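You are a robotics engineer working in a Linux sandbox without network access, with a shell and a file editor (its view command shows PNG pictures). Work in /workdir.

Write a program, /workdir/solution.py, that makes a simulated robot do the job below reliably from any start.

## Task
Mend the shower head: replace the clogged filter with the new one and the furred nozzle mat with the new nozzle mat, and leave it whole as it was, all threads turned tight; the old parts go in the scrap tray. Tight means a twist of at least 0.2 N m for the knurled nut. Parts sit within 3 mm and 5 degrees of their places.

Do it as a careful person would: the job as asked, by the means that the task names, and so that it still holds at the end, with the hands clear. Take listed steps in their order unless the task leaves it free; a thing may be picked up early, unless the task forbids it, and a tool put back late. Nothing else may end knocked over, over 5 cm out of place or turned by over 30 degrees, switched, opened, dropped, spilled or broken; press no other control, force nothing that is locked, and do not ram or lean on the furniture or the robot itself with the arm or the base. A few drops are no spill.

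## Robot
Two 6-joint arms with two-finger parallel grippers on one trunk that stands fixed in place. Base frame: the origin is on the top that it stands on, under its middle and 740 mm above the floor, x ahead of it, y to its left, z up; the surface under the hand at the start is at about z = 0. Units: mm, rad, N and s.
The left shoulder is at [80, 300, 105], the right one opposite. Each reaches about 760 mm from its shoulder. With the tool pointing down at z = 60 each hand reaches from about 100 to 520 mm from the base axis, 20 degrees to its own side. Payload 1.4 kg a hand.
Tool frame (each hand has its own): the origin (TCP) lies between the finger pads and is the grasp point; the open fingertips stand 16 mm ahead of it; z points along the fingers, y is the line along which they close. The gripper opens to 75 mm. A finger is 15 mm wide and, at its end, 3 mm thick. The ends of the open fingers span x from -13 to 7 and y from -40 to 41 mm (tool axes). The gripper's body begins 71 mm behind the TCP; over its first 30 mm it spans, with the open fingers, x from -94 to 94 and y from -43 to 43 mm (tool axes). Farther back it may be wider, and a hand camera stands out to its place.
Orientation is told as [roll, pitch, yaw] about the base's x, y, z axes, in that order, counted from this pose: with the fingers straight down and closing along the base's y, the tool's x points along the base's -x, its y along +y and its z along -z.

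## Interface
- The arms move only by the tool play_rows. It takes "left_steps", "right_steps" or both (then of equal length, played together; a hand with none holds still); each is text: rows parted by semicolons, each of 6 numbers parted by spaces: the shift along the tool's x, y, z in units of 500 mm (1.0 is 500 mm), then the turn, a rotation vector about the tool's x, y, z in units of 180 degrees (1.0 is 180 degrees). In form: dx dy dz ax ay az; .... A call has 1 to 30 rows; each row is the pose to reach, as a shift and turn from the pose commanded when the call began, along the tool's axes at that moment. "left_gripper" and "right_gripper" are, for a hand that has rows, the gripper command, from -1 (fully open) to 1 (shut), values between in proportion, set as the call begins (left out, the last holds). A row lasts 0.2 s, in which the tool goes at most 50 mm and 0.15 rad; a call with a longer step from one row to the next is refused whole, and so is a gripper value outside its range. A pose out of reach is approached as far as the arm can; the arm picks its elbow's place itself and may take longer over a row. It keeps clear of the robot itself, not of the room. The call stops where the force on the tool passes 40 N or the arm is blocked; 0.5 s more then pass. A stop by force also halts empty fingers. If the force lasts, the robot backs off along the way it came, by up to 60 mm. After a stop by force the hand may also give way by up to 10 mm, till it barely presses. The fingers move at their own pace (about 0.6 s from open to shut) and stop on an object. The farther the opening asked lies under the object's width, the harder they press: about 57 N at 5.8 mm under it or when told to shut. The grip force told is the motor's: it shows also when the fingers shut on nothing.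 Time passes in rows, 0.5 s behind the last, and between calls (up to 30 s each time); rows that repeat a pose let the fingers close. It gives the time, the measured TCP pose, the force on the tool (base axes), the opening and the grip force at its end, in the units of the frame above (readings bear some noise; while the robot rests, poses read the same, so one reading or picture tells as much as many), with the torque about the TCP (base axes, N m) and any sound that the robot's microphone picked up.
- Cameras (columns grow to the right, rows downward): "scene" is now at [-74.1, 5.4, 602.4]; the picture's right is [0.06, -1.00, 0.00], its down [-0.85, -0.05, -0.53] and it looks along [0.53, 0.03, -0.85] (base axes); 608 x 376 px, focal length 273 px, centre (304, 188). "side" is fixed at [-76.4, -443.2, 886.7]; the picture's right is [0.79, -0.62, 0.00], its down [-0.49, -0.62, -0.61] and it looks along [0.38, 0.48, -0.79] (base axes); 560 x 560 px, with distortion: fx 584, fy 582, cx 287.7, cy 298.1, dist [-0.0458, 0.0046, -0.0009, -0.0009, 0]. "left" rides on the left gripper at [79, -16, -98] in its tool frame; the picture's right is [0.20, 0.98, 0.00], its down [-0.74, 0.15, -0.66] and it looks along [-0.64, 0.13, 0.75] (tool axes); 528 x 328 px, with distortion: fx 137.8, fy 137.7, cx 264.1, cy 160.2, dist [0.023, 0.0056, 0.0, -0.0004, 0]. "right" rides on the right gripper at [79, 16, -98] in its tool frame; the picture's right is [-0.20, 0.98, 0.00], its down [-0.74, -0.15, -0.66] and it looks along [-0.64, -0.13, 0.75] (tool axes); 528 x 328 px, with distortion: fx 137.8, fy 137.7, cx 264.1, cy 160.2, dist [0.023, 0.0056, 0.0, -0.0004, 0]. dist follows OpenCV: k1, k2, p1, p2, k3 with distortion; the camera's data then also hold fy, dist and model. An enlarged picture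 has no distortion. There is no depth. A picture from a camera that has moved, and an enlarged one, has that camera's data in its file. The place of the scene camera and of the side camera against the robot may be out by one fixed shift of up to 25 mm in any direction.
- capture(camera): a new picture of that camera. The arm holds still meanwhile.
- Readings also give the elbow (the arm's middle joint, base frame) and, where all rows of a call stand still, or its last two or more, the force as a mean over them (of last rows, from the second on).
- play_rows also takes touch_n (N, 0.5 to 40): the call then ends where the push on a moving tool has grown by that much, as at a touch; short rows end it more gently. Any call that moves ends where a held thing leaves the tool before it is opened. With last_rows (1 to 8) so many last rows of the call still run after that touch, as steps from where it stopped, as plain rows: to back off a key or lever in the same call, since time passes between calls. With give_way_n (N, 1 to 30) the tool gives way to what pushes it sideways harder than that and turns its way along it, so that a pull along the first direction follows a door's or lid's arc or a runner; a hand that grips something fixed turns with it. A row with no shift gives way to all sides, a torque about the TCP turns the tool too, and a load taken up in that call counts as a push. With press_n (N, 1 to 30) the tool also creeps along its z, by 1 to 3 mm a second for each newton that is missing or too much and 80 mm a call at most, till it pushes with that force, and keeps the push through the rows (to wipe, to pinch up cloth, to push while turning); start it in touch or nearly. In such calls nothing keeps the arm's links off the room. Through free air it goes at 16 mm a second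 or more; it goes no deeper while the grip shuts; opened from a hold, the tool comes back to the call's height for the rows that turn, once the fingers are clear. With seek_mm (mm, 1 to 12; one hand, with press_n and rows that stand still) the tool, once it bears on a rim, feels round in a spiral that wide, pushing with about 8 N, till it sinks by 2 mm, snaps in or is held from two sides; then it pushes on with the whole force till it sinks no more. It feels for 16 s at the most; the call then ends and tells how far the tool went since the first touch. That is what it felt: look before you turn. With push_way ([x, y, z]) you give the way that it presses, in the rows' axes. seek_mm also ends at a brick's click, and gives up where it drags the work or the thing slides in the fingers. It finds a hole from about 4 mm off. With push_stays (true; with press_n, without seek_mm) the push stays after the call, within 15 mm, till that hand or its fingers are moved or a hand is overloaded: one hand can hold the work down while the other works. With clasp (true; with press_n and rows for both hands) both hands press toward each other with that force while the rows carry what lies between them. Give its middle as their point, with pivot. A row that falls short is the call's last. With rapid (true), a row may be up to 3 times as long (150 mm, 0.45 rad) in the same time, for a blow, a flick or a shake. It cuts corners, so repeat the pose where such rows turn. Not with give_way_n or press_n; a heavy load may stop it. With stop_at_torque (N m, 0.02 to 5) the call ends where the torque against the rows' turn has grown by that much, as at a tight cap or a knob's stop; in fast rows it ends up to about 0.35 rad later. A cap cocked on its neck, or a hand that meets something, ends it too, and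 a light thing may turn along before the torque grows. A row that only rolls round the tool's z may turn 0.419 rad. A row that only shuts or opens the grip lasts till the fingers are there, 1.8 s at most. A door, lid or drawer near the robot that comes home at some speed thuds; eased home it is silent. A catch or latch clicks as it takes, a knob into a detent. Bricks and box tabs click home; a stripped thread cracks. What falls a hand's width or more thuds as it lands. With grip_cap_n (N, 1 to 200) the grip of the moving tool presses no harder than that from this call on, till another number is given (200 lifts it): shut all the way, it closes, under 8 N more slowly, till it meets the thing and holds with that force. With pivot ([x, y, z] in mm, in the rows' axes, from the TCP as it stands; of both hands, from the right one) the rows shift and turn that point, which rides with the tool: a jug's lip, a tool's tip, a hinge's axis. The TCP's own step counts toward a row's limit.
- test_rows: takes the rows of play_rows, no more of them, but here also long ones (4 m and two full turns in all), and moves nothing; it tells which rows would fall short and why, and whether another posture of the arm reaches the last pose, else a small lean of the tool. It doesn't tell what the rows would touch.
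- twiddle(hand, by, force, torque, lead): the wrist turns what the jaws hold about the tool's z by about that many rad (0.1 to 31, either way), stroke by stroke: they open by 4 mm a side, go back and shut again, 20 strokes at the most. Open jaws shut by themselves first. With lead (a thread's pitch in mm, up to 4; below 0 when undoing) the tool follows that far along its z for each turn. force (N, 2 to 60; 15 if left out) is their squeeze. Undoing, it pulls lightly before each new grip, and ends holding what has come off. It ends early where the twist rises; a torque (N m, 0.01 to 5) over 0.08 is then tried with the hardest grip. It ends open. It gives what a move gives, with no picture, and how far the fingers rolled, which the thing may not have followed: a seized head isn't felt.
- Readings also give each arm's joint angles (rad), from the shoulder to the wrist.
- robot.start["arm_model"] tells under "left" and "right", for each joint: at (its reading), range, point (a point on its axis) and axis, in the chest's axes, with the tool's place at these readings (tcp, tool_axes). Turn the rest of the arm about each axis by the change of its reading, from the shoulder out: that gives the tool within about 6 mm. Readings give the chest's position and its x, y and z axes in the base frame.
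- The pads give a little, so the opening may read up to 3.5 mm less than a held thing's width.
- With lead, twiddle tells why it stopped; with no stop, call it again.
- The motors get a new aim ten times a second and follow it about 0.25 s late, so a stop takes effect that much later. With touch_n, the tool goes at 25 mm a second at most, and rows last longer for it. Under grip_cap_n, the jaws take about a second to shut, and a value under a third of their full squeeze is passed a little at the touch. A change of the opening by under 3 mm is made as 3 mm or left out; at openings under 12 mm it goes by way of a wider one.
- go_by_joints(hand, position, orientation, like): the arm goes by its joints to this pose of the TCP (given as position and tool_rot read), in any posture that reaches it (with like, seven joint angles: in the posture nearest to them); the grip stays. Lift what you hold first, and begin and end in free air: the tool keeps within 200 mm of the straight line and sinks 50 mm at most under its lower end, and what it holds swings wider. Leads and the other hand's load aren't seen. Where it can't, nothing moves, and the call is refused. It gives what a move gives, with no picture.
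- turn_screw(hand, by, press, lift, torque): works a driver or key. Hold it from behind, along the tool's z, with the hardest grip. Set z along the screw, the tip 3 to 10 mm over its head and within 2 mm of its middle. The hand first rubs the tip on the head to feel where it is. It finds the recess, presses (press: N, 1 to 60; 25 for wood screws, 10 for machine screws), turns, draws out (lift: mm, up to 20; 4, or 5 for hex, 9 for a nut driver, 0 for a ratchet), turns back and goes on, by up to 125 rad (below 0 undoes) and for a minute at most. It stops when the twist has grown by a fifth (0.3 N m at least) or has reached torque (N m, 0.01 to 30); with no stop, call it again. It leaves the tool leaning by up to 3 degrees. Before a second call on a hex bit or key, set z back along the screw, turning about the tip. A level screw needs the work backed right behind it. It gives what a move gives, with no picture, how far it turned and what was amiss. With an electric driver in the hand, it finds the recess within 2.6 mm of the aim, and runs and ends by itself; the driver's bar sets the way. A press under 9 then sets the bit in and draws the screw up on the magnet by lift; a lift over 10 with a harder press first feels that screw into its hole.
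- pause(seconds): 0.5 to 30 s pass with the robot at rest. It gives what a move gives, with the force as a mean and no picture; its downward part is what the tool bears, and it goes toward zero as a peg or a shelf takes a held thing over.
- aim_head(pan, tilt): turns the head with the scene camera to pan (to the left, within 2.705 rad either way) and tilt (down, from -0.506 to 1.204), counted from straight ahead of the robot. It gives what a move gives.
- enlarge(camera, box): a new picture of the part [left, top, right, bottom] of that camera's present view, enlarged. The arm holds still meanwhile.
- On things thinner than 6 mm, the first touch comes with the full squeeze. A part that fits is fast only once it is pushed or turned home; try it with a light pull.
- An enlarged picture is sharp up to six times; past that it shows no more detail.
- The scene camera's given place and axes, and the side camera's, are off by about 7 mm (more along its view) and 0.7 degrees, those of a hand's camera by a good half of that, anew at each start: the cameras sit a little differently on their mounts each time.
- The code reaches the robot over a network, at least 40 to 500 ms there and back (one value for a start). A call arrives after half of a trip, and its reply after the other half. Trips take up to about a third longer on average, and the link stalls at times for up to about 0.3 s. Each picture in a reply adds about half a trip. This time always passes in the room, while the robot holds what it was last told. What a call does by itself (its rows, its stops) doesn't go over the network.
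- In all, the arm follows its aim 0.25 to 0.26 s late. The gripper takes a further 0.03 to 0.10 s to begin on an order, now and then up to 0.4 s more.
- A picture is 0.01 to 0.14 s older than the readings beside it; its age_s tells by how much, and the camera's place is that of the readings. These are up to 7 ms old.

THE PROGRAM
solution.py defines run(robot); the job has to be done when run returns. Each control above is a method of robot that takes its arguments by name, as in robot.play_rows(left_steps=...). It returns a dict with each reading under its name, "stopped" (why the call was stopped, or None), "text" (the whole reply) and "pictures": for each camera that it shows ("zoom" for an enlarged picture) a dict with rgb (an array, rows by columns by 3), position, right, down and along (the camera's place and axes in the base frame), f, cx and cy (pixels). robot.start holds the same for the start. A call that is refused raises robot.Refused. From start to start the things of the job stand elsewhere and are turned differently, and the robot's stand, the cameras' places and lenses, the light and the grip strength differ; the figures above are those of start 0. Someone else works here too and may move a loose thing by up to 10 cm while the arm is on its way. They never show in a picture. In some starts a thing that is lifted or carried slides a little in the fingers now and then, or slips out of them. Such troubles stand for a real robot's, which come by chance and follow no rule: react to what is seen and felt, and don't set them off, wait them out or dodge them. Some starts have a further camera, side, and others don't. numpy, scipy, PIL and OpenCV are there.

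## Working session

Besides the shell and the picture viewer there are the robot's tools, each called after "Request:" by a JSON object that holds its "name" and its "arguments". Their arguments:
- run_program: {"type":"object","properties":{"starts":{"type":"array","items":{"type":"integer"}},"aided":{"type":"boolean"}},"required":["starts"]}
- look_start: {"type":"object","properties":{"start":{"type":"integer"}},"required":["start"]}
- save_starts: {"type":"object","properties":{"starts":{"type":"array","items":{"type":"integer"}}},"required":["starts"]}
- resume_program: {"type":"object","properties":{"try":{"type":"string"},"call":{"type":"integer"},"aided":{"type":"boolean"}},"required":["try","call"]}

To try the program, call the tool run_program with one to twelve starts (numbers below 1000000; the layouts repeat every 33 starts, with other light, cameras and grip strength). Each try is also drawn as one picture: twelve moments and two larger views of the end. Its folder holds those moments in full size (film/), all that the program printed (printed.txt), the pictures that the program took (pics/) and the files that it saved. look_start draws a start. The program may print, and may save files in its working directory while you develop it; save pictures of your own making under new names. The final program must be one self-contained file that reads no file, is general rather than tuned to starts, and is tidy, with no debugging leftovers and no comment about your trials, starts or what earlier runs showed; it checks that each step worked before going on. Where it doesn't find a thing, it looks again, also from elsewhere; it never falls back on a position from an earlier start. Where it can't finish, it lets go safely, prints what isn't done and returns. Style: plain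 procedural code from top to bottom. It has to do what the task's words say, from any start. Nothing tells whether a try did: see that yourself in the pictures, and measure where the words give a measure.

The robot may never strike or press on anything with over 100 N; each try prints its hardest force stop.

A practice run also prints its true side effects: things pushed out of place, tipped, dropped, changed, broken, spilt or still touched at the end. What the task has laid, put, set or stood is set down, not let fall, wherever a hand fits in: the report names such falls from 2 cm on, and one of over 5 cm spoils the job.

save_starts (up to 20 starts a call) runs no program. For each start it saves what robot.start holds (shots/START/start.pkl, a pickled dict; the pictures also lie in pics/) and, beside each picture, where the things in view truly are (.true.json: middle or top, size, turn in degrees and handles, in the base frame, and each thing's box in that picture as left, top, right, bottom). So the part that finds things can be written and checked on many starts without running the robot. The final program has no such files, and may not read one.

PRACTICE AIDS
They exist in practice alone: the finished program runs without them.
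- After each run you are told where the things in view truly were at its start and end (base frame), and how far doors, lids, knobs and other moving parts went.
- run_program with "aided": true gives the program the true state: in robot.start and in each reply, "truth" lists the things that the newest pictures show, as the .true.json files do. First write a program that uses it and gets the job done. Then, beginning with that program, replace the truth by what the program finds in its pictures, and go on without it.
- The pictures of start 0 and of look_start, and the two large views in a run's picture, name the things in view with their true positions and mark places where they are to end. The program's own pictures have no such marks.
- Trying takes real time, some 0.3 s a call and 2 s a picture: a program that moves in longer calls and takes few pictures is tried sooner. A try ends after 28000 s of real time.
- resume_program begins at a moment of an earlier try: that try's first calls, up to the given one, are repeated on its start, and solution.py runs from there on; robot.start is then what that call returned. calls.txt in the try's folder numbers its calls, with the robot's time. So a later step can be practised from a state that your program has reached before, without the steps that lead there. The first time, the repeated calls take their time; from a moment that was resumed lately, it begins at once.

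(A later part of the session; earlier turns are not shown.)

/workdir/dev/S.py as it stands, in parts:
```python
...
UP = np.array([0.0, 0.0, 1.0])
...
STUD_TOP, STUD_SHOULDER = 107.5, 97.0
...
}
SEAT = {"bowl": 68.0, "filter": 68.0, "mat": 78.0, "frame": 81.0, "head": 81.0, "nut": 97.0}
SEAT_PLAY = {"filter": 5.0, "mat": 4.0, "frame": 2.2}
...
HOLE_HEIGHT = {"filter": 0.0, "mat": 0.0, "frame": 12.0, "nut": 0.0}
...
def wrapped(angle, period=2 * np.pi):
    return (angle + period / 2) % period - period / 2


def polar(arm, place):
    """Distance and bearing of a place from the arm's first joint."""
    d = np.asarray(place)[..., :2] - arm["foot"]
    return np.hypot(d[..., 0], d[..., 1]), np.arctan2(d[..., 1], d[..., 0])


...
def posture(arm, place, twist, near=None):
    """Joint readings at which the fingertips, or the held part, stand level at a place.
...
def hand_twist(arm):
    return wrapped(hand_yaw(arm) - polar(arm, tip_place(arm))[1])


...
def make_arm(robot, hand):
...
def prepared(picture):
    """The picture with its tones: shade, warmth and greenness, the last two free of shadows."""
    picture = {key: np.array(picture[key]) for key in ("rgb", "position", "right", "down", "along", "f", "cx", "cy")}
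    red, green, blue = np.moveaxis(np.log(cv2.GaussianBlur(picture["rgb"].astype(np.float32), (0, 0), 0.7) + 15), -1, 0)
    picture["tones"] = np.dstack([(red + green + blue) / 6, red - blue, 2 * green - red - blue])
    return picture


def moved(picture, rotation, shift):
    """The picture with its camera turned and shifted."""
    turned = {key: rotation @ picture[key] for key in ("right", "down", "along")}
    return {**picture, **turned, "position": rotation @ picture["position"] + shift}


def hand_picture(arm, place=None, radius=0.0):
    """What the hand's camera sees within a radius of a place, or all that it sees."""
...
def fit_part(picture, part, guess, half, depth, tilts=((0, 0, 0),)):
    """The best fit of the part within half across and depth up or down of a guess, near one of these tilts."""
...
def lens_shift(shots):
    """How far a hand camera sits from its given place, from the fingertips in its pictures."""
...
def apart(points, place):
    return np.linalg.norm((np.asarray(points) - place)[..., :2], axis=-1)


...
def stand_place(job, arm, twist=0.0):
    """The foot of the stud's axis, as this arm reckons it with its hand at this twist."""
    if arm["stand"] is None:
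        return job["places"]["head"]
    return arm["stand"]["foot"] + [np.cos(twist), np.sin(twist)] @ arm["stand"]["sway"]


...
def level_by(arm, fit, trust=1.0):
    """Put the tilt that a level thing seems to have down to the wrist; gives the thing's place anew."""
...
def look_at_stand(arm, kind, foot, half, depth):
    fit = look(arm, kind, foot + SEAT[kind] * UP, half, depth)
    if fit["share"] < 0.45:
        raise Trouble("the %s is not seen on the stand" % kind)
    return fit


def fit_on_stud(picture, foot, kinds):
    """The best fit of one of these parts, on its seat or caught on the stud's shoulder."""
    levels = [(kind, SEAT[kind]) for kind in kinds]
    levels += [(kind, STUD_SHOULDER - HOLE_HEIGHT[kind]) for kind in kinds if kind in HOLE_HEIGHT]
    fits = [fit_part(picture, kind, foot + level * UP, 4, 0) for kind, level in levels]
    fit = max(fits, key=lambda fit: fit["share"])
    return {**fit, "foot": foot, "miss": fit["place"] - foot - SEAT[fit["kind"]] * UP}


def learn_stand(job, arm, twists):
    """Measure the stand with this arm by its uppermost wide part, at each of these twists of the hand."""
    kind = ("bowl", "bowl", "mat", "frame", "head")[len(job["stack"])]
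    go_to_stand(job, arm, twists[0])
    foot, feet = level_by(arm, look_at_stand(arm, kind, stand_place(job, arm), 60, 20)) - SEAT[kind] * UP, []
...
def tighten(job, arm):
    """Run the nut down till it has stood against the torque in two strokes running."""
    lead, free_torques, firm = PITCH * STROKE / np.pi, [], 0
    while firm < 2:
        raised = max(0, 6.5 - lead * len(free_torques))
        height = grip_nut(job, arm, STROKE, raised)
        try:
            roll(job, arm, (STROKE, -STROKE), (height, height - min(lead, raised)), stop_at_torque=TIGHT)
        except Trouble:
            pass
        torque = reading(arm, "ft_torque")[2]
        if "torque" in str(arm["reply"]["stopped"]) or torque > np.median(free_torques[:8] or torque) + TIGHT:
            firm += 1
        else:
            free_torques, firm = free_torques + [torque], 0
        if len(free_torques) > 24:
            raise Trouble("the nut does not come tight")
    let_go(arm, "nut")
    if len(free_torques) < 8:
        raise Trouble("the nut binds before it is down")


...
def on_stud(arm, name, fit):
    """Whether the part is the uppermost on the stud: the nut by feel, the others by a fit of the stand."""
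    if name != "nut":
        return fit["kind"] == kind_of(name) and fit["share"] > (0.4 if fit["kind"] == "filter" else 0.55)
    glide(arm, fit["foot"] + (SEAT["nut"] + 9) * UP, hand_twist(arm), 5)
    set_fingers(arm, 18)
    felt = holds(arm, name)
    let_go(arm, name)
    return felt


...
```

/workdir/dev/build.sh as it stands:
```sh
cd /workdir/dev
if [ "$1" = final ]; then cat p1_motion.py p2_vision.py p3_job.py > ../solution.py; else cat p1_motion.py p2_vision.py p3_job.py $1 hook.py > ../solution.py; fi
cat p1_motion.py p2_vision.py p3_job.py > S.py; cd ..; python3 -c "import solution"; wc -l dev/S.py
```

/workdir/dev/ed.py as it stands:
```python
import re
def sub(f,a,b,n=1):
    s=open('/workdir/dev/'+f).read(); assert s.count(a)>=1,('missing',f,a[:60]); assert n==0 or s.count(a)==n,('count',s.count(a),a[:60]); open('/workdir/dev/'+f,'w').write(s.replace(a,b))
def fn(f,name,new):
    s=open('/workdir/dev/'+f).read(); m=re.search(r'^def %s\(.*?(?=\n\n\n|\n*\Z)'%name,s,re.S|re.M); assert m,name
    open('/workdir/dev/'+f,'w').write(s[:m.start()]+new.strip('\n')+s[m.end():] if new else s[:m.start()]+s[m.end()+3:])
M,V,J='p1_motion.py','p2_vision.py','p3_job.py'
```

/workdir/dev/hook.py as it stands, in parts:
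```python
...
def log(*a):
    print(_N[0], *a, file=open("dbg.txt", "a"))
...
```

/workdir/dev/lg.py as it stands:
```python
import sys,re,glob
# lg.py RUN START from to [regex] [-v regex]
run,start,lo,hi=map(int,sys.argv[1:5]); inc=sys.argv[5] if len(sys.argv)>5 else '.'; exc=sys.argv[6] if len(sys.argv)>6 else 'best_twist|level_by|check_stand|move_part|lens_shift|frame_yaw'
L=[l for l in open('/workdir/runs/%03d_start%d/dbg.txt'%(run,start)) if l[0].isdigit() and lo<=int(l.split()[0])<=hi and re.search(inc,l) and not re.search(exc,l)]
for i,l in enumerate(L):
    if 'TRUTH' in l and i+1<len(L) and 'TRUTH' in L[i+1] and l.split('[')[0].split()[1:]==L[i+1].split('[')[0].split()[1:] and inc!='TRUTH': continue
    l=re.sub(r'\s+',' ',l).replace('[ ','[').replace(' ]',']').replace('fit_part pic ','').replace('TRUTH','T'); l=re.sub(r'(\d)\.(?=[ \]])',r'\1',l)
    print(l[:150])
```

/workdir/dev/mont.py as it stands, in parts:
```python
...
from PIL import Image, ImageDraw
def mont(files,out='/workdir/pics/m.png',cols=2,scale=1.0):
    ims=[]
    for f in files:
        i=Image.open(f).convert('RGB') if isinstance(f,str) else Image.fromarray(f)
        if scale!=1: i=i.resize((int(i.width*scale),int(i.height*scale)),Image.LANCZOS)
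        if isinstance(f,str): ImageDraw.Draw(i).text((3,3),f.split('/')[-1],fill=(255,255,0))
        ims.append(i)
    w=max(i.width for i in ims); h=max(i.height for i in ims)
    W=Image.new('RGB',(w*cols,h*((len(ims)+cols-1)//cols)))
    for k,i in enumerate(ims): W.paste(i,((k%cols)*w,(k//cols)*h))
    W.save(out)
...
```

```bash
cd /workdir/runs/042_start1001/pics; python3 - <<'E'
import cv2,numpy as np
ims=[]
for n in (383,401,417,422,433,443,496,507):
    im=cv2.imread('%03d_zoom.png'%n); s=320/max(im.shape[:2]); im=cv2.resize(im,None,fx=s,fy=s,interpolation=cv2.INTER_AREA)
    c=np.zeros((320,320,3),np.uint8); c[:im.shape[0],:im.shape[1]]=im; cv2.putText(c,str(n),(3,15),0,.5,(0,255,255),1); ims.append(c)
cv2.imwrite('/workdir/pics/m.png',np.vstack([np.hstack(ims[:4]),np.hstack(ims[4:])]))
E
```

```text
(no output)
```

View /workdir/pics/m.png

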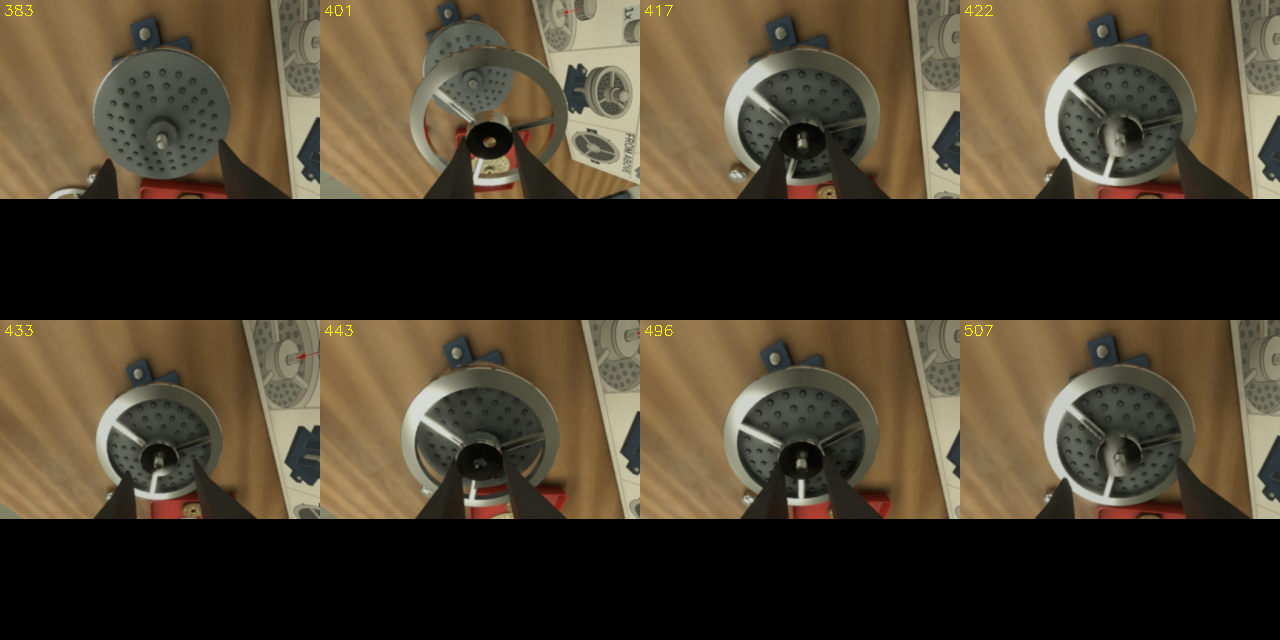

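```bash
cd /workdir/dev; cat > t63.py <<'E'
import json,numpy as np,cv2,glob
from S import *
np.set_printoptions(precision=2,suppress=True)
def load(n):
    f='/workdir/runs/042_start1001/pics/%03d_zoom.png'%n
    j=json.load(open(f[:-3]+'json')); j['rgb']=cv2.imread(f)[...,::-1]; return prepared(j)
p=load(383); f=fit_part(p,'mat',np.array([356,-222,78.]),40,20); print(f['place'],f['share'])
R=f['axes'].T; c=f['place']
foot=c-78*UP
for n in (383,422,425,507):
    q=moved(load(n),R,c-R@c)
    for kind,level in (('bowl',68),('mat',78),('frame',81),('mat',97),('frame',85),('head',81)):
        g=fit_part(q,kind,foot+level*UP,4,0); print(n,kind,level,g['place']-foot,round(g['share'],2))
E
python3 t63.py; python3 lg.py 43 1001 380 440 'fit_part' | head -30
```

```text
[ 362.43 -218.66   79.96] 0.5521235521235521
383 bowl 68 [-0.1  -1.07 66.05] 0.4
383 mat 78 [-0.04  0.26 78.3 ] 0.54
383 frame 81 [ 0.13 -0.7  85.51] 0.28
383 mat 97 [-0.78  2.09 93.68] 0.25
383 frame 85 [-0.03 -0.43 85.99] 0.26
383 head 81 [ 1.77 -1.74 82.62] 0.31
422 bowl 68 [ 4.79  3.95 68.16] 0.31
422 mat 78 [ 0.75  2.99 77.06] 0.33
422 frame 81 [ 0.13 -0.89 79.47] 0.54
422 mat 97 [-1.19  3.91 95.36] 0.42
422 frame 85 [ 0.11 -0.88 79.51] 0.54
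422 head 81 [ 0.29 -0.64 79.42] 0.59
425 bowl 68 [ 5.25  3.51 68.04] 0.31
425 mat 78 [ 0.12  2.53 77.12] 0.32
425 frame 81 [ 0.42 -1.28 79.42] 0.56
425 mat 97 [-2.3   3.49 95.85] 0.36
425 frame 85 [ 0.42 -1.29 79.41] 0.56
425 head 81 [ 0.52 -1.12 79.32] 0.65
507 bowl 68 [ 3.94  4.73 68.47] 0.24
507 mat 78 [ 0.4   3.57 76.99] 0.34
507 frame 81 [-0.35 -0.37 79.27] 0.56
507 mat 97 [-2.14  4.33 94.98] 0.41
507 frame 85 [-0.35 -0.35 79.28] 0.54
507 head 81 [-0.15 -0.05 79.26] 0.61
384 frame [361.6 -227.8 81.7] 12 8 -> fit[361.9 -228 81.5] tilt[0.3 -0.6] 0.65 
389 bowl [361.9 -228.4 67.5] 4 0 -> fit[365 -234.3 64.1] tilt[0 -0] 0.46 
389 mat [361.9 -228.4 77.5] 4 0 -> fit[361.6 -225.8 74.1] tilt[-3.8 -1.7] 0.38 
389 frame [361.9 -228.4 80.5] 4 0 -> fit[362.2 -228.1 80.3] tilt[-0.8 0.6] 0.56 
389 mat [361.9 -228.4 96.5] 4 0 -> fit[360.6 -223.6 96] tilt[1.3 -3] 0.42 
389 frame [361.9 -228.4 84.5] 4 0 -> fit[362.2 -228.1 80.3] tilt[-0.8 0.7] 0.58 
393 nut [323.1 -379.6 4] 60 8 -> fit[324.7 -383 1] tilt[0.3 3.3] 0.99 
395 nut [324.7 -383 1] 25 8 -> fit[324.5 -382.3 1.3] tilt[0.4 2.2] 0.99 
405 nut [324.6 -382.2 21] 12 8 -> fit[325 -382.9 18.7] tilt[-0.9 0.1] 0.85 
```

```bash
cd /workdir/dev; cat > t64.py <<'E'
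import glob,re,numpy as np,collections
np.set_printoptions(precision=2,suppress=True,linewidth=200)
SEAT={"bowl":68,"filter":68,"mat":78,"frame":81,"head":81}
res=collections.defaultdict(list)
num=lambda s:np.array([float(x) for x in s.split()])
for d in sorted(glob.glob('/workdir/runs/03[2-9]_start*')+glob.glob('/workdir/runs/04*_start*')):
    try: L=open(d+'/dbg.txt').read().split('\n')
    except: continue
    step=None; groups=collections.OrderedDict(); rec=False
    for l in L:
        m=re.match(r'\d+\s+move_part\s+(.*)',l)
        if m: step=m[1]; rec=False
        if ' recover ' in l: rec=True
        m=re.match(r'(\d+)\s+fit_part pic (\w+) \[(.*?)\] 4 0 -> fit\[(.*?)\] tilt\[.*?\] ([\d.]+)',l)
        if m: groups.setdefault((int(m[1]),step,rec),[]).append((m[2],num(m[3]),num(m[4]),float(m[5])))
    for (n,step,rec),g in groups.items():
        if rec: continue
        foot=g[0][1]-[0,0,SEAT[g[0][0]]]
        kind={'nut':'head'}.get(step.split()[-2],step.split()[-2])
        right=[x for x in g if x[0]==kind]; wrong=[x for x in g if x[0]!=kind and not(kind=='filter' and x[0]=='bowl')]
        if not right: print('none',d,n,step); continue
        b=max(right,key=lambda x:x[3]); sh=b[3] if kind!='filter' else g[0][3]
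        res[step].append((b[3],(b[2]-foot)[2]-SEAT[kind],sh-max([x[3] for x in wrong]+[0]),max([x[3] for x in wrong]+[0]),d[-13:]))
for k,v in res.items():
    a=np.array([x[:4] for x in v]); print(k,len(v)); 
    for i,t in enumerate(('share','dz','margin','wrong')): print('   ',t,np.percentile(a[:,i],[0,2,10,50,90,98,100]))
E
python3 t64.py
```

```text
nut set_aside 97
    share [0.69 0.71 0.75 0.83 0.87 0.91 0.92]
    dz [-0.6  -0.41 -0.3   0.1   0.44  0.6   0.7 ]
    margin [0.69 0.71 0.75 0.83 0.87 0.91 0.92]
    wrong [0. 0. 0. 0. 0. 0. 0.]
frame set_aside 95
    share [0.64 0.65 0.68 0.76 0.81 0.86 0.89]
    dz [-0.7 -0.3 -0.2  0.1  0.4  0.6  0.7]
    margin [0.03 0.06 0.15 0.31 0.38 0.45 0.5 ]
    wrong [0.36 0.37 0.41 0.45 0.6  0.67 0.72]
old mat scrap 99
    share [0.54 0.59 0.66 0.83 0.88 0.89 0.92]
    dz [-1.5  -0.92 -0.3   0.2   1.2   1.71  2.  ]
    margin [-0.38 -0.22  0.15  0.35  0.41  0.44  0.46]
    wrong [0.42 0.43 0.44 0.48 0.52 0.92 0.95]
old filter scrap 92
    share [0.45 0.5  0.54 0.64 0.72 0.74 0.75]
    dz [-0.6  -0.14  0.4   1.1   2.1   2.45 10.7 ]
    margin [0.09 0.11 0.15 0.29 0.37 0.4  0.4 ]
    wrong [0.46 0.47 0.52 0.57 0.71 0.74 0.74]
new filter mount 70
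    share [0.81 0.81 0.84 0.86 0.89 0.91 0.92]
    dz [1.1  1.2  1.39 2.   2.61 2.96 3.  ]
    margin [0.05 0.08 0.1  0.2  0.29 0.32 0.35]
    wrong [0.56 0.58 0.6  0.66 0.72 0.75 0.75]
new mat mount 81
    share [0.6  0.6  0.64 0.69 0.76 0.81 0.86]
    dz [-0.4  -0.24  0.1   0.7   1.2   1.84  2.3 ]
    margin [0.13 0.14 0.18 0.23 0.3  0.37 0.41]
    wrong [0.41 0.42 0.43 0.46 0.48 0.49 0.5 ]
frame mount 75
    share [0.58 0.59 0.67 0.77 0.82 0.84 0.86]
    dz [-0.4  -0.4  -0.3   0.    0.2   0.45  0.5 ]
    margin [0.05 0.09 0.16 0.31 0.38 0.42 0.48]
    wrong [0.34 0.38 0.4  0.45 0.57 0.64 0.68]
```

```bash
cd /workdir/dev; grep -E "lens_shift|level_by" ../runs/043_start1001/dbg.txt | head -4 | cut -c1-260 | sed 's/(pic.*->/->/'; cat > t65.py <<'E'
import json,numpy as np,cv2,glob,pickle,sys
from S import *
import S
np.set_printoptions(precision=2,suppress=True)
D='/workdir/runs/042_start1001/pics/'
def load(f):
    j=json.load(open(D+f+'.json')); j['rgb']=cv2.imread(D+f+'.png')[...,::-1]; return j
st=pickle.load(open('/workdir/runs/043_start1001/log.pkl','rb'))[3]
st['pictures']={h:load('000_'+h) for h in('left','right')}
class R:
    start=st
    def enlarge(s,**k): return {'pictures':{'zoom':s.pic}}
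r=R(); arm=make_arm(r,'right')
def at(n):
    r.pic=p=load('%03d_zoom'%n); c=arm['camera']
    A=np.array([p[k] for k in('right','down','along')]).T@np.array([c[k] for k in('right','down','along')])
    u,_,v=np.linalg.svd(A); A=u@v; tcp=p['position']-A@c['position']
    S.read_pose=lambda a:(tcp,A)
    yaw=np.arctan2(-A[0,1],A[1,1]); q=posture({**arm,'slack':np.zeros(7),'tip':np.zeros(3)},tcp,wrapped(yaw-polar(arm,tcp)[1]))
    arm['reply']={'right_joint angles':q}
    return prepared(p),(tcp,A)
arm['lens']=lens_shift([(*at(n),o) for n,o in((17,26),(20,45),(22,75))]); print('lens',arm['lens'])
at(26); foot=level_by(arm,look_at_stand(arm,'head',np.array([356,-222,0.]),60,20))-81*UP; feet=[]
tw=[0,1.5,-1.5]
for n in(29,31,34):
    at(n); fit=look_at_stand(arm,'head',foot,16,8); feet.append((fit['place'] if feet else level_by(arm,fit))-81*UP); print(n,feet[-1],fit['share'],np.degrees(arm['slack']))
terms=np.c_[np.full(3,1000.),np.cos(tw),np.sin(tw)]; sol=np.linalg.lstsq(terms,np.array(feet),rcond=None)[0]
arm['stand']=stand=dict(slack=arm['slack'],foot=1000*sol[0],sway=sol[1:],looks=0)
for n in(42,177,218,255,334,383,422,425,507):
    at(n); foot=stand_place({},arm,-1.2); pic=hand_picture(arm)
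    fit=fit_on_stud(pic,foot,['head'] if n==42 else['bowl','mat','frame'])
    print(n,round(hand_twist(arm),2),foot,fit['kind'],round(fit['share'],2),fit['miss'],[round(fit_part(pic,k,foot+l*UP,4,0)['share'],2) for k,l in(('bowl',68),('mat',78),('frame',81),('mat',97),('frame',85))])
    if fit["kind"] != "mat" and fit["share"] > 0.55 and np.linalg.norm(fit["miss"] * [1, 1, 2]) < 4:
        stand["looks"] += 1; stand["foot"] = stand["foot"] + fit["miss"] / min(stand["looks"], 3)
E
python3 t65.py
```

```text
9 lens_shift (-> [-8.4  1.   1.9] 
19 lens_shift (-> [ 0.5 -2.  -0.7] 
23 level_by R fit[ 357.5 -210.5   81.4] tilt[4.2 0.2] 0.72 -> [ 358.  -233.3   80.4] [0.7 4.3]
25 level_by R fit[ 355.9 -234.6   80.9] tilt[-2.2  0.3] 0.73 -> [ 358.  -225.7   80.4] [-0.1  2.2]
lens [ 0.56 -1.91 -0.29]
29 [ 359.03 -225.89   -0.7 ] 0.7288135593220338 [ 0.    0.    0.    0.   -0.32  2.38  0.  ]
31 [ 356.6  -230.35   -0.7 ] 0.7050847457627119 [ 0.    0.    0.    0.   -0.32  2.38  0.  ]
34 [ 364.4  -231.56   -1.54] 0.6949152542372882 [ 0.    0.    0.    0.   -0.32  2.38  0.  ]
42 -1.2 [ 363.69 -229.93   -1.38] head 0.67 [-0.24  0.9   0.62] [np.float64(0.46), np.float64(0.43), np.float64(0.6), np.float64(0.47), np.float64(0.6)]
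177 -1.2 [ 363.45 -229.04   -0.76] frame 0.61 [-0.19  0.42 -0.32] [np.float64(0.46), np.float64(0.38), np.float64(0.61), np.float64(0.44), np.float64(0.61)]
218 -1.2 [ 363.35 -228.82   -0.92] mat 0.61 [-0.68  0.99  1.71] [np.float64(0.45), np.float64(0.61), np.float64(0.33), np.float64(0.27), np.float64(0.32)]
255 -1.2 [ 363.35 -228.82   -0.92] bowl 0.88 [-0.73 -0.19 -0.17] [np.float64(0.88), np.float64(0.49), np.float64(0.43), np.float64(0.26), np.float64(0.25)]
334 -1.2 [ 363.11 -228.89   -0.98] bowl 0.88 [-0.16  0.17 -0.48] [np.float64(0.88), np.float64(0.57), np.float64(0.41), np.float64(0.27), np.float64(0.33)]
383 -1.2 [ 363.06 -228.83   -1.14] mat 0.56 [0.01 0.88 1.89] [np.float64(0.41), np.float64(0.56), np.float64(0.28), np.float64(0.26), np.float64(0.26)]
422 -1.2 [ 363.06 -228.83   -1.14] mat 0.56 [-1.4   3.9  14.59] [np.float64(0.32), np.float64(0.32), np.float64(0.55), np.float64(0.56), np.float64(0.55)]
425 -1.2 [ 363.06 -228.83   -1.14] frame 0.56 [ 0.52 -0.74 -0.15] [np.float64(0.26), np.float64(0.31), np.float64(0.56), np.float64(0.34), np.float64(0.56)]
507 -1.21 [ 363.23 -229.08   -1.19] frame 0.56 [-0.41  0.4  -0.2 ] [np.float64(0.47), np.float64(0.33), np.float64(0.56), np.float64(0.4), np.float64(0.55)]
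```

```bash
cd /workdir/dev; sed -e 's/float(m\[5\])))/float(m[5])-0.04*max(0,np.linalg.norm((num(m[3])-num(m[4]))[:2])-1.5)))/' t64.py > t66.py; cat >> t66.py <<'E'
print([ (round(x[0],2),round(x[2],2),x[4]) for k in res for x in res[k] if x[2]<0.1])
E
python3 t66.py
```

```text
nut set_aside 97
    share [0.69 0.71 0.75 0.83 0.87 0.91 0.92]
    dz [-0.6  -0.41 -0.3   0.1   0.44  0.6   0.7 ]
    margin [0.69 0.71 0.75 0.83 0.87 0.91 0.92]
    wrong [0. 0. 0. 0. 0. 0. 0.]
frame set_aside 95
    share [0.64 0.65 0.68 0.76 0.81 0.86 0.89]
    dz [-0.7 -0.3 -0.2  0.1  0.4  0.6  0.7]
    margin [0.12 0.13 0.25 0.44 0.53 0.58 0.65]
    wrong [0.22 0.23 0.25 0.3  0.49 0.58 0.64]
old mat scrap 99
    share [0.53 0.59 0.66 0.82 0.88 0.89 0.92]
    dz [-1.5  -0.92 -0.3   0.2   1.2   1.71  2.  ]
    margin [-0.39 -0.25  0.15  0.35  0.41  0.44  0.46]
    wrong [0.42 0.42 0.44 0.48 0.52 0.92 0.95]
old filter scrap 92
    share [0.33 0.47 0.53 0.64 0.71 0.74 0.74]
    dz [-0.6  -0.14  0.4   1.1   2.1   2.45 10.7 ]
    margin [0.11 0.12 0.15 0.3  0.4  0.44 0.45]
    wrong [0.43 0.46 0.47 0.55 0.7  0.74 0.74]
new filter mount 70
    share [0.8  0.81 0.82 0.86 0.88 0.91 0.92]
    dz [1.1  1.2  1.39 2.   2.61 2.96 3.  ]
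    margin [0.06 0.08 0.11 0.2  0.3  0.33 0.37]
    wrong [0.55 0.56 0.58 0.65 0.71 0.75 0.75]
new mat mount 81
    share [0.6  0.6  0.64 0.69 0.76 0.81 0.86]
    dz [-0.4  -0.24  0.1   0.7   1.2   1.84  2.3 ]
    margin [0.13 0.14 0.18 0.23 0.3  0.37 0.41]
    wrong [0.41 0.42 0.43 0.46 0.48 0.49 0.5 ]
frame mount 75
    share [0.58 0.59 0.67 0.77 0.82 0.84 0.86]
    dz [-0.4  -0.4  -0.3   0.    0.2   0.45  0.5 ]
    margin [0.13 0.19 0.28 0.45 0.53 0.55 0.64]
    wrong [0.2  0.23 0.26 0.32 0.49 0.54 0.6 ]
[(np.float64(0.67), np.float64(-0.15), 's/034_start71'), (np.float64(0.63), np.float64(0.09), 's/034_start77'), (np.float64(0.53), np.float64(-0.39), 's/036_start13'), (np.float64(0.71), np.float64(-0.24), 's/036_start22'), (np.float64(0.67), np.float64(-0.25), 's/036_start28'), (np.float64(0.53), np.float64(-0.3), 's/036_start71'), (0.71, -0.14, 'ns/036_start8'), (np.float64(0.85), np.float64(0.06), 'ns/034_start4'), (0.85, 0.09, 's/035_start87'), (np.float64(0.88), 0.1, 's/037_start32'), (0.84, 0.08, '/039_start107'), (0.87, 0.1, '/040_start116'), (0.91, 0.1, '/040_start122')]
```

```bash
cd /workdir/dev; python3 - <<'E'
s=open('t66.py').read()
s=s[:s.index("        right=[x")]+'''        res[step].append([max([x[3] for x in g if x[0]==k]+[0]) for k in('bowl','mat','frame')])
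for k,v in res.items():
    a=np.array(v)
    if 'old mat' in k: print('gone',a[a[:,0]>0.7].round(2).tolist()); a=a[a[:,0]<=0.7]
    print(k,len(v),*[(t,np.percentile(a[:,i],[0,5,50,95,100])) for i,t in enumerate(('bowl','mat','frame'))],sep='\\n   ')
'''
exec(s)
E
```

```text
nut set_aside
   97
   ('bowl', array([0., 0., 0., 0., 0.]))
   ('mat', array([0., 0., 0., 0., 0.]))
   ('frame', array([0., 0., 0., 0., 0.]))
frame set_aside
   95
   ('bowl', array([0.06, 0.12, 0.24, 0.28, 0.3 ]))
   ('mat', array([0.2 , 0.23, 0.3 , 0.54, 0.64]))
   ('frame', array([0.64, 0.66, 0.76, 0.83, 0.89]))
gone [[0.82, 0.67, 0.2], [0.92, 0.53, 0.24], [0.95, 0.71, 0.28], [0.92, 0.67, 0.2], [0.83, 0.53, 0.22], [0.85, 0.71, 0.29]]
old mat scrap
   99
   ('bowl', array([0.42, 0.43, 0.48, 0.52, 0.54]))
   ('mat', array([0.59, 0.64, 0.83, 0.89, 0.92]))
   ('frame', array([0.16, 0.19, 0.29, 0.34, 0.39]))
old filter scrap
   92
   ('bowl', array([0.76, 0.8 , 0.87, 0.93, 0.95]))
   ('mat', array([0.43, 0.46, 0.55, 0.71, 0.74]))
   ('frame', array([0.18, 0.21, 0.25, 0.3 , 0.41]))
new filter mount
   70
   ('bowl', array([0.75, 0.78, 0.87, 0.93, 0.95]))
   ('mat', array([0.55, 0.57, 0.65, 0.73, 0.75]))
   ('frame', array([0.15, 0.17, 0.23, 0.28, 0.32]))
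new mat mount
   81
   ('bowl', array([0.41, 0.43, 0.46, 0.49, 0.5 ]))
   ('mat', array([0.6 , 0.61, 0.69, 0.78, 0.86]))
   ('frame', array([0.18, 0.21, 0.26, 0.3 , 0.31]))
frame mount
   75
   ('bowl', array([0.06, 0.09, 0.24, 0.28, 0.3 ]))
   ('mat', array([0.2 , 0.22, 0.32, 0.52, 0.6 ]))
   ('frame', array([0.58, 0.66, 0.77, 0.83, 0.86]))
```

```bash
cd /workdir/dev; cat > e17.py <<'E'
from ed import *
fn(J,'fit_on_stud','''
def fit_on_stud(picture, foot, kinds):
    """The best fit of one of these parts round the stud, on its seat or caught on the stud's shoulder.

    The mat's outline also fits the bowl and the frame, so a sure fit of one of those goes first."""
    levels = [(kind, SEAT[kind]) for kind in kinds]
    levels += [(kind, STUD_SHOULDER - HOLE_HEIGHT[kind]) for kind in kinds if kind in HOLE_HEIGHT]
    fits = [fit_part(picture, kind, foot + level * UP, 4, 0) for kind, level in levels]
    for fit in fits:
        fit["share"] -= 0.04 * max(0, apart(fit["place"], foot) - 1.5)
    fit = max(fits, key=lambda fit: (fit["share"] > SURE_SHARE.get(fit["kind"], 1), fit["share"]))
    return {**fit, "foot": foot, "miss": fit["place"] - foot - SEAT[fit["kind"]] * UP}
''')
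sub(M,'''SEAT = {"bowl"''','''SURE_SHARE = {"bowl": 0.65, "frame": 0.47}
SEAT = {"bowl"''')
sub(J,'''fit["share"] > (0.4 if fit["kind"] == "filter" else 0.55)''','''fit["share"] > (0.4 if fit["kind"] == "filter" else 0.46)''')
sub(J,'''        except Trouble:
            if attempt == 9:
                raise
''','''        except Trouble as trouble:
            if attempt == 9:
                raise
            print("Another go at the %s, because %s." % (name, trouble))
''')
E
python3 e17.py; sh build.sh; python3 t65.py | tail -9 | cut -c1-80; grep -h "TROUBLE.*held thing" ../runs/039*/dbg.txt | head -2
```

```text
1555 dev/S.py
42 -1.2 [ 363.69 -229.93   -1.38] head 0.67 [-0.24  0.9   0.62] [np.float64(0.46
177 -1.2 [ 363.45 -229.04   -0.76] frame 0.61 [-0.19  0.42 -0.32] [np.float64(0.
218 -1.2 [ 363.35 -228.82   -0.92] mat 0.61 [-0.68  0.99  1.71] [np.float64(0.45
255 -1.2 [ 363.35 -228.82   -0.92] bowl 0.88 [-0.73 -0.19 -0.17] [np.float64(0.8
334 -1.2 [ 363.11 -228.89   -0.98] bowl 0.88 [-0.16  0.17 -0.48] [np.float64(0.8
383 -1.2 [ 363.06 -228.83   -1.14] mat 0.56 [0.01 0.88 1.89] [np.float64(0.41), 
422 -1.2 [ 363.06 -228.83   -1.14] frame 0.55 [ 0.17 -0.35 -0.09] [np.float64(0.
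425 -1.2 [ 363.11 -228.95   -1.17] frame 0.56 [ 0.45 -0.64 -0.15] [np.float64(0.
507 -1.21 [ 363.26 -229.16   -1.22] frame 0.56 [-0.45  0.52 -0.17] [np.float64(0
377  mount  R TROUBLE the right arm came to a halt: stopped in row 14 (right hand): the held thing left the tool; the commanded pose is now the measured one
369  mount  R TROUBLE the right arm came to a halt: stopped in row 8 (right hand): the held thing left the tool; the commanded pose is now the measured one
```

Request:
{"name": "run_program", "arguments": {"starts": [20000,30001,40002,50003,60004,70005,80006,90007,100008,110009,120010,130011], "aided": true}}

```text
start 20000: the program ran to its end; ended at 1190 s after 525 calls; force stops 0; side effects: none; picture: runs/044_start20000/film.png
truly, at the start (base frame, mm): new filter middle [8.0, -127.0, 5.0], turned -166.0 degrees; new nozzle mat middle [330.0, -205.0, 8.0], turned -154.0 degrees; face frame middle [113.0, -116.0, 89.0], turned 84.0 degrees; knurled nut middle [113.0, -116.0, 105.0], turned 84.0 degrees; furred nozzle mat middle [113.0, -116.0, 85.0], turned 84.0 degrees; scrap tray top [223.0, 102.0, 4.0], turned 87.0 degrees; scrap tray middle [223.0, 102.0, 13.0], turned 87.0 degrees
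truly, at the end (base frame, mm): new filter middle [114.0, -116.0, 73.0], turned -15.0 degrees; new nozzle mat middle [113.0, -116.0, 85.0], turned -99.0 degrees; face frame middle [113.0, -116.0, 89.0], turned 84.0 degrees; knurled nut middle [113.0, -116.0, 105.0], turned -86.0 degrees; clogged filter middle [218.0, 42.0, 9.0], turned 152.0 degrees; furred nozzle mat middle [224.0, 126.0, 12.0], turned 71.0 degrees; scrap tray top [223.0, 102.0, 4.0], turned 87.0 degrees; scrap tray middle [223.0, 102.0, 13.0], turned 87.0 degrees
The shower head is mended.

start 30001: the program ran to its end; ended at 1106 s after 475 calls; force stops 0; side effects: none; picture: runs/044_start30001/film.png
truly, at the start (base frame, mm): new filter middle [151.0, 172.0, 5.0], turned 106.0 degrees; new nozzle mat middle [290.0, 336.0, 8.0], turned 125.0 degrees; face frame middle [278.0, 64.0, 89.0], turned -94.0 degrees; knurled nut middle [278.0, 64.0, 105.0], turned -94.0 degrees; furred nozzle mat middle [278.0, 64.0, 85.0], turned -94.0 degrees; scrap tray top [242.0, -193.0, 4.0], turned -104.0 degrees; scrap tray middle [242.0, -193.0, 13.0], turned -104.0 degrees; shower head leaflet middle [598.0, 94.0, 133.0], turned -100.0 degrees
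truly, at the end (base frame, mm): new filter middle [278.0, 64.0, 73.0], turned 122.0 degrees; new nozzle mat middle [278.0, 64.0, 85.0], turned 86.0 degrees; face frame middle [278.0, 63.0, 89.0], turned -94.0 degrees; knurled nut middle [278.0, 64.0, 105.0], turned -43.0 degrees; clogged filter middle [257.0, -135.0, 9.0], turned -7.0 degrees; furred nozzle mat middle [238.0, -217.0, 12.0], turned -118.0 degrees; scrap tray top [242.0, -193.0, 4.0], turned -104.0 degrees; scrap tray middle [242.0, -193.0, 13.0], turned -104.0 degrees; shower head leaflet middle [598.0, 94.0, 133.0], turned -100.0 degrees
The shower head is mended.

start 40002: the program ran to its end; ended at 982 s after 498 calls; force stops 0; side effects: none; picture: runs/044_start40002/film.png
truly, at the start (base frame, mm): new filter middle [422.0, 22.0, 5.0], turned 101.0 degrees; new nozzle mat middle [327.0, 231.0, 8.0], turned -20.0 degrees; face frame middle [297.0, 16.0, 89.0], turned -84.0 degrees; knurled nut middle [297.0, 16.0, 105.0], turned -84.0 degrees; furred nozzle mat middle [297.0, 16.0, 85.0], turned -84.0 degrees; scrap tray top [261.0, -227.0, 4.0], turned -55.0 degrees; scrap tray middle [261.0, -227.0, 13.0], turned -55.0 degrees; shower head leaflet middle [614.0, -40.0, 133.0], turned -91.0 degrees
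truly, at the end (base frame, mm): new filter middle [298.0, 17.0, 73.0], turned -153.0 degrees; new nozzle mat middle [298.0, 17.0, 85.0], turned -84.0 degrees; face frame middle [298.0, 16.0, 89.0], turned -84.0 degrees; knurled nut middle [297.0, 16.0, 105.0], turned -17.0 degrees; clogged filter middle [298.0, -278.0, 9.0], turned 45.0 degrees; furred nozzle mat middle [246.0, -206.0, 12.0], turned -109.0 degrees; scrap tray top [261.0, -227.0, 4.0], turned -55.0 degrees; scrap tray middle [261.0, -227.0, 13.0], turned -55.0 degrees
The shower head is mended.

start 50003: the program ran to its end; ended at 1370 s after 607 calls; force stops 0; side effects: none; picture: runs/044_start50003/film.png
truly, at the start (base frame, mm): new filter middle [118.0, -111.0, 5.0], turned 17.0 degrees; new nozzle mat middle [304.0, -139.0, 8.0], turned 125.0 degrees; face frame middle [186.0, 10.0, 89.0], turned 94.0 degrees; knurled nut middle [186.0, 10.0, 105.0], turned 94.0 degrees; furred nozzle mat middle [186.0, 10.0, 85.0], turned 94.0 degrees; scrap tray top [307.0, 192.0, 4.0], turned 119.0 degrees; scrap tray middle [307.0, 192.0, 13.0], turned 119.0 degrees
truly, at the end (base frame, mm): new filter middle [186.0, 10.0, 73.0], turned 46.0 degrees; new nozzle mat middle [185.0, 10.0, 85.0], turned 151.0 degrees; face frame middle [186.0, 10.0, 89.0], turned 94.0 degrees; knurled nut middle [186.0, 10.0, 105.0], turned 146.0 degrees; clogged filter middle [334.0, 141.0, 9.0], turned 27.0 degrees; furred nozzle mat middle [296.0, 214.0, 12.0], turned 137.0 degrees; scrap tray top [307.0, 192.0, 4.0], turned 119.0 degrees; scrap tray middle [307.0, 192.0, 13.0], turned 119.0 degrees
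The shower head is mended.

start 60004: the program ran to its end; ended at 1218 s after 592 calls; force stops 0; side effects: none; picture: runs/044_start60004/film.png
truly, at the start (base frame, mm): new filter middle [100.0, -22.0, 5.0], turned 53.0 degrees; new nozzle mat middle [159.0, 171.0, 8.0], turned 5.0 degrees; face frame middle [272.0, -69.0, 89.0], turned -86.0 degrees; knurled nut middle [272.0, -69.0, 105.0], turned -86.0 degrees; furred nozzle mat middle [272.0, -69.0, 85.0], turned -86.0 degrees; scrap tray top [271.0, -295.0, 4.0], turned -106.0 degrees; scrap tray middle [271.0, -295.0, 13.0], turned -106.0 degrees; shower head leaflet middle [542.0, -32.0, 133.0], turned -101.0 degrees
truly, at the end (base frame, mm): new filter middle [271.0, -69.0, 73.0], turned 8.0 degrees; new nozzle mat middle [271.0, -69.0, 85.0], turned -86.0 degrees; face frame middle [271.0, -69.0, 89.0], turned -86.0 degrees; knurled nut middle [272.0, -69.0, 105.0], turned 103.0 degrees; clogged filter middle [286.0, -231.0, 9.0], turned -154.0 degrees; furred nozzle mat middle [262.0, -321.0, 12.0], turned -136.0 degrees; scrap tray top [269.0, -295.0, 4.0], turned -106.0 degrees; scrap tray middle [269.0, -295.0, 13.0], turned -106.0 degrees; shower head leaflet middle [542.0, -32.0, 133.0], turned -101.0 degrees
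The shower head is mended.

start 70005: the program ran to its end; ended at 1126 s after 540 calls; force stops 0; side effects: none; picture: runs/044_start70005/film.png
truly, at the start (base frame, mm): new filter middle [137.0, -117.0, 5.0], turned 83.0 degrees; new nozzle mat middle [224.0, -27.0, 8.0], turned -149.0 degrees; face frame middle [348.0, -181.0, 89.0], turned -43.0 degrees; knurled nut middle [348.0, -181.0, 105.0], turned -43.0 degrees; furred nozzle mat middle [348.0, -181.0, 85.0], turned -43.0 degrees; scrap tray top [474.0, -342.0, 4.0], turned -4.0 degrees; scrap tray middle [474.0, -342.0, 13.0], turned -4.0 degrees; shower head leaflet middle [520.0, 127.0, 133.0], turned -53.0 degrees
truly, at the end (base frame, mm): new filter middle [348.0, -180.0, 73.0], turned -10.0 degrees; new nozzle mat middle [348.0, -180.0, 86.0], turned -164.0 degrees; face frame middle [348.0, -180.0, 89.0], turned -44.0 degrees; knurled nut middle [348.0, -181.0, 105.0], turned 50.0 degrees; clogged filter middle [409.0, -338.0, 9.0], turned -18.0 degrees; furred nozzle mat middle [495.0, -343.0, 12.0], turned -101.0 degrees; scrap tray top [474.0, -342.0, 4.0], turned -4.0 degrees; scrap tray middle [474.0, -342.0, 13.0], turned -4.0 degrees; shower head leaflet middle [520.0, 127.0, 133.0], turned -53.0 degrees
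Another go at the nut, because the fingers did not get the nut.
The shower head is mended.

start 80006: the program ran to its end; ended at 1270 s after 554 calls; force stops 0; side effects: none; picture: runs/044_start80006/film.png
truly, at the start (base frame, mm): new filter middle [154.0, 211.0, 5.0], turned 99.0 degrees; new nozzle mat middle [317.0, 47.0, 8.0], turned 162.0 degrees; face frame middle [272.0, -103.0, 89.0], turned -95.0 degrees; knurled nut middle [272.0, -103.0, 105.0], turned -95.0 degrees; furred nozzle mat middle [272.0, -103.0, 85.0], turned -95.0 degrees; scrap tray top [382.0, -270.0, 4.0], turned -103.0 degrees; scrap tray middle [382.0, -270.0, 13.0], turned -103.0 degrees; shower head leaflet middle [634.0, -67.0, 133.0], turned -100.0 degrees
truly, at the end (base frame, mm): new filter middle [272.0, -103.0, 73.0], turned 62.0 degrees; new nozzle mat middle [272.0, -103.0, 85.0], turned 145.0 degrees; face frame middle [272.0, -103.0, 89.0], turned -95.0 degrees; knurled nut middle [272.0, -103.0, 105.0], turned -105.0 degrees; clogged filter middle [366.0, -330.0, 9.0], turned 1.0 degrees; furred nozzle mat middle [384.0, -247.0, 12.0], turned -125.0 degrees; scrap tray top [382.0, -270.0, 4.0], turned -103.0 degrees; scrap tray middle [382.0, -270.0, 13.0], turned -103.0 degrees
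The shower head is mended.

start 90007: the program ran to its end; ended at 1298 s after 603 calls; force stops 0; side effects: none; picture: runs/044_start90007/film.png
truly, at the start (base frame, mm): new filter middle [245.0, 47.0, 5.0], turned 132.0 degrees; new nozzle mat middle [425.0, 269.0, 8.0], turned -42.0 degrees; face frame middle [289.0, -63.0, 89.0], turned -91.0 degrees; knurled nut middle [289.0, -63.0, 105.0], turned -91.0 degrees; furred nozzle mat middle [289.0, -63.0, 85.0], turned -91.0 degrees; scrap tray top [272.0, -328.0, 4.0], turned -75.0 degrees; scrap tray middle [272.0, -328.0, 13.0], turned -75.0 degrees; shower head leaflet middle [521.0, -147.0, 133.0], turned -94.0 degrees
truly, at the end (base frame, mm): new filter middle [290.0, -63.0, 73.0], turned -37.0 degrees; new nozzle mat middle [290.0, -63.0, 86.0], turned 149.0 degrees; face frame middle [289.0, -63.0, 89.0], turned -90.0 degrees; knurled nut middle [289.0, -63.0, 105.0], turned 83.0 degrees; clogged filter middle [283.0, -389.0, 9.0], turned 19.0 degrees; furred nozzle mat middle [265.0, -306.0, 12.0], turned -136.0 degrees; scrap tray top [272.0, -328.0, 4.0], turned -75.0 degrees; scrap tray middle [272.0, -328.0, 13.0], turned -75.0 degrees; shower head leaflet middle [521.0, -147.0, 133.0], turned -94.0 degrees
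The shower head is mended.

start 100008: the program ran to its end; ended at 994 s after 486 calls; force stops 0; side effects: none; picture: runs/044_start100008/film.png
truly, at the start (base frame, mm): new filter middle [78.0, 92.0, 5.0], turned -157.0 degrees; new nozzle mat middle [279.0, 286.0, 8.0], turned 79.0 degrees; face frame middle [274.0, 81.0, 89.0], turned -93.0 degrees; knurled nut middle [274.0, 81.0, 105.0], turned -93.0 degrees; furred nozzle mat middle [274.0, 81.0, 85.0], turned -93.0 degrees; scrap tray top [239.0, -162.0, 4.0], turned -74.0 degrees; shower head leaflet middle [528.0, 175.0, 133.0], turned -84.0 degrees; scrap tray middle [239.0, -162.0, 13.0], turned -74.0 degrees
truly, at the end (base frame, mm): new filter middle [274.0, 81.0, 73.0], turned -131.0 degrees; new nozzle mat middle [274.0, 81.0, 85.0], turned 28.0 degrees; face frame middle [274.0, 81.0, 89.0], turned -93.0 degrees; knurled nut middle [274.0, 81.0, 105.0], turned -46.0 degrees; clogged filter middle [220.0, -103.0, 9.0], turned -136.0 degrees; furred nozzle mat middle [247.0, -190.0, 12.0], turned -119.0 degrees; scrap tray top [238.0, -162.0, 4.0], turned -74.0 degrees; scrap tray middle [238.0, -162.0, 13.0], turned -74.0 degrees; shower head leaflet middle [528.0, 175.0, 133.0], turned -84.0 degrees
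The shower head is mended.

start 110009: the program ran to its end; ended at 1239 s after 594 calls; force stops 0; side effects: none; picture: runs/044_start110009/film.png
truly, at the start (base frame, mm): new filter middle [268.0, -110.0, 5.0], turned -115.0 degrees; new nozzle mat middle [310.0, 172.0, 8.0], turned -24.0 degrees; face frame middle [202.0, -52.0, 89.0], turned -96.0 degrees; knurled nut middle [202.0, -52.0, 105.0], turned -96.0 degrees; furred nozzle mat middle [202.0, -52.0, 85.0], turned -96.0 degrees; scrap tray top [245.0, -288.0, 4.0], turned -115.0 degrees; scrap tray middle [245.0, -288.0, 13.0], turned -115.0 degrees; shower head leaflet middle [540.0, -61.0, 133.0], turned -102.0 degrees
truly, at the end (base frame, mm): new filter middle [202.0, -52.0, 73.0], turned -77.0 degrees; new nozzle mat middle [202.0, -53.0, 85.0], turned -95.0 degrees; face frame middle [202.0, -52.0, 89.0], turned -95.0 degrees; knurled nut middle [202.0, -52.0, 105.0], turned -16.0 degrees; clogged filter middle [268.0, -231.0, 9.0], turned -178.0 degrees; furred nozzle mat middle [234.0, -310.0, 12.0], turned -157.0 degrees; scrap tray top [245.0, -288.0, 4.0], turned -115.0 degrees; scrap tray middle [245.0, -288.0, 13.0], turned -115.0 degrees; shower head leaflet middle [540.0, -61.0, 133.0], turned -102.0 degrees
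The shower head is mended.

start 120010: the program ran to its end; ended at 1564 s after 662 calls; force stops 0; side effects: none; picture: runs/044_start120010/film.png
truly, at the start (base frame, mm): new filter middle [302.0, -113.0, 5.0], turned 4.0 degrees; new nozzle mat middle [227.0, -367.0, 8.0], turned -142.0 degrees; face frame middle [125.0, -123.0, 89.0], turned 88.0 degrees; knurled nut middle [125.0, -123.0, 105.0], turned 88.0 degrees; furred nozzle mat middle [125.0, -123.0, 85.0], turned 88.0 degrees; scrap tray top [226.0, 109.0, 4.0], turned 86.0 degrees; scrap tray middle [226.0, 109.0, 13.0], turned 86.0 degrees
truly, at the end (base frame, mm): new filter middle [125.0, -123.0, 73.0], turned -50.0 degrees; new nozzle mat middle [125.0, -123.0, 85.0], turned -32.0 degrees; face frame middle [125.0, -123.0, 89.0], turned 89.0 degrees; knurled nut middle [125.0, -123.0, 105.0], turned 2.0 degrees; clogged filter middle [218.0, 45.0, 9.0], turned 166.0 degrees; furred nozzle mat middle [228.0, 133.0, 12.0], turned 77.0 degrees; scrap tray top [226.0, 109.0, 4.0], turned 86.0 degrees; scrap tray middle [226.0, 109.0, 13.0], turned 86.0 degrees
Another go at the nut, because the right arm came to a halt: stopped in row 21 (right hand): the held thing left the tool; the commanded pose is now the measured one.
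Another go at the nut, because the nut is not where it was thought to be.
Another go at the nut, because the nut is not where it was thought to be.
Another go at the nut, because the nut is not where it was thought to be.
The shower head is mended.

start 130011: the program ran to its end; ended at 1249 s after 549 calls; force stops 0; side effects: none; picture: runs/044_start130011/film.png
truly, at the start (base frame, mm): new filter middle [376.0, 149.0, 5.0], turned -102.0 degrees; new nozzle mat middle [196.0, 201.0, 8.0], turned 108.0 degrees; face frame middle [256.0, -111.0, 89.0], turned -96.0 degrees; knurled nut middle [256.0, -111.0, 105.0], turned -96.0 degrees; furred nozzle mat middle [256.0, -111.0, 85.0], turned -96.0 degrees; scrap tray top [249.0, -347.0, 4.0], turned -106.0 degrees; scrap tray middle [249.0, -347.0, 13.0], turned -106.0 degrees; shower head leaflet middle [594.0, -85.0, 133.0], turned -95.0 degrees
truly, at the end (base frame, mm): new filter middle [256.0, -111.0, 73.0], turned -129.0 degrees; new nozzle mat middle [256.0, -111.0, 85.0], turned 23.0 degrees; face frame middle [256.0, -112.0, 89.0], turned -96.0 degrees; knurled nut middle [256.0, -111.0, 105.0], turned 99.0 degrees; clogged filter middle [266.0, -286.0, 9.0], turned -166.0 degrees; furred nozzle mat middle [243.0, -369.0, 12.0], turned -158.0 degrees; scrap tray top [249.0, -347.0, 4.0], turned -106.0 degrees; scrap tray middle [249.0, -347.0, 13.0], turned -106.0 degrees; shower head leaflet middle [594.0, -85.0, 133.0], turned -95.0 degrees
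The shower head is mended.
```

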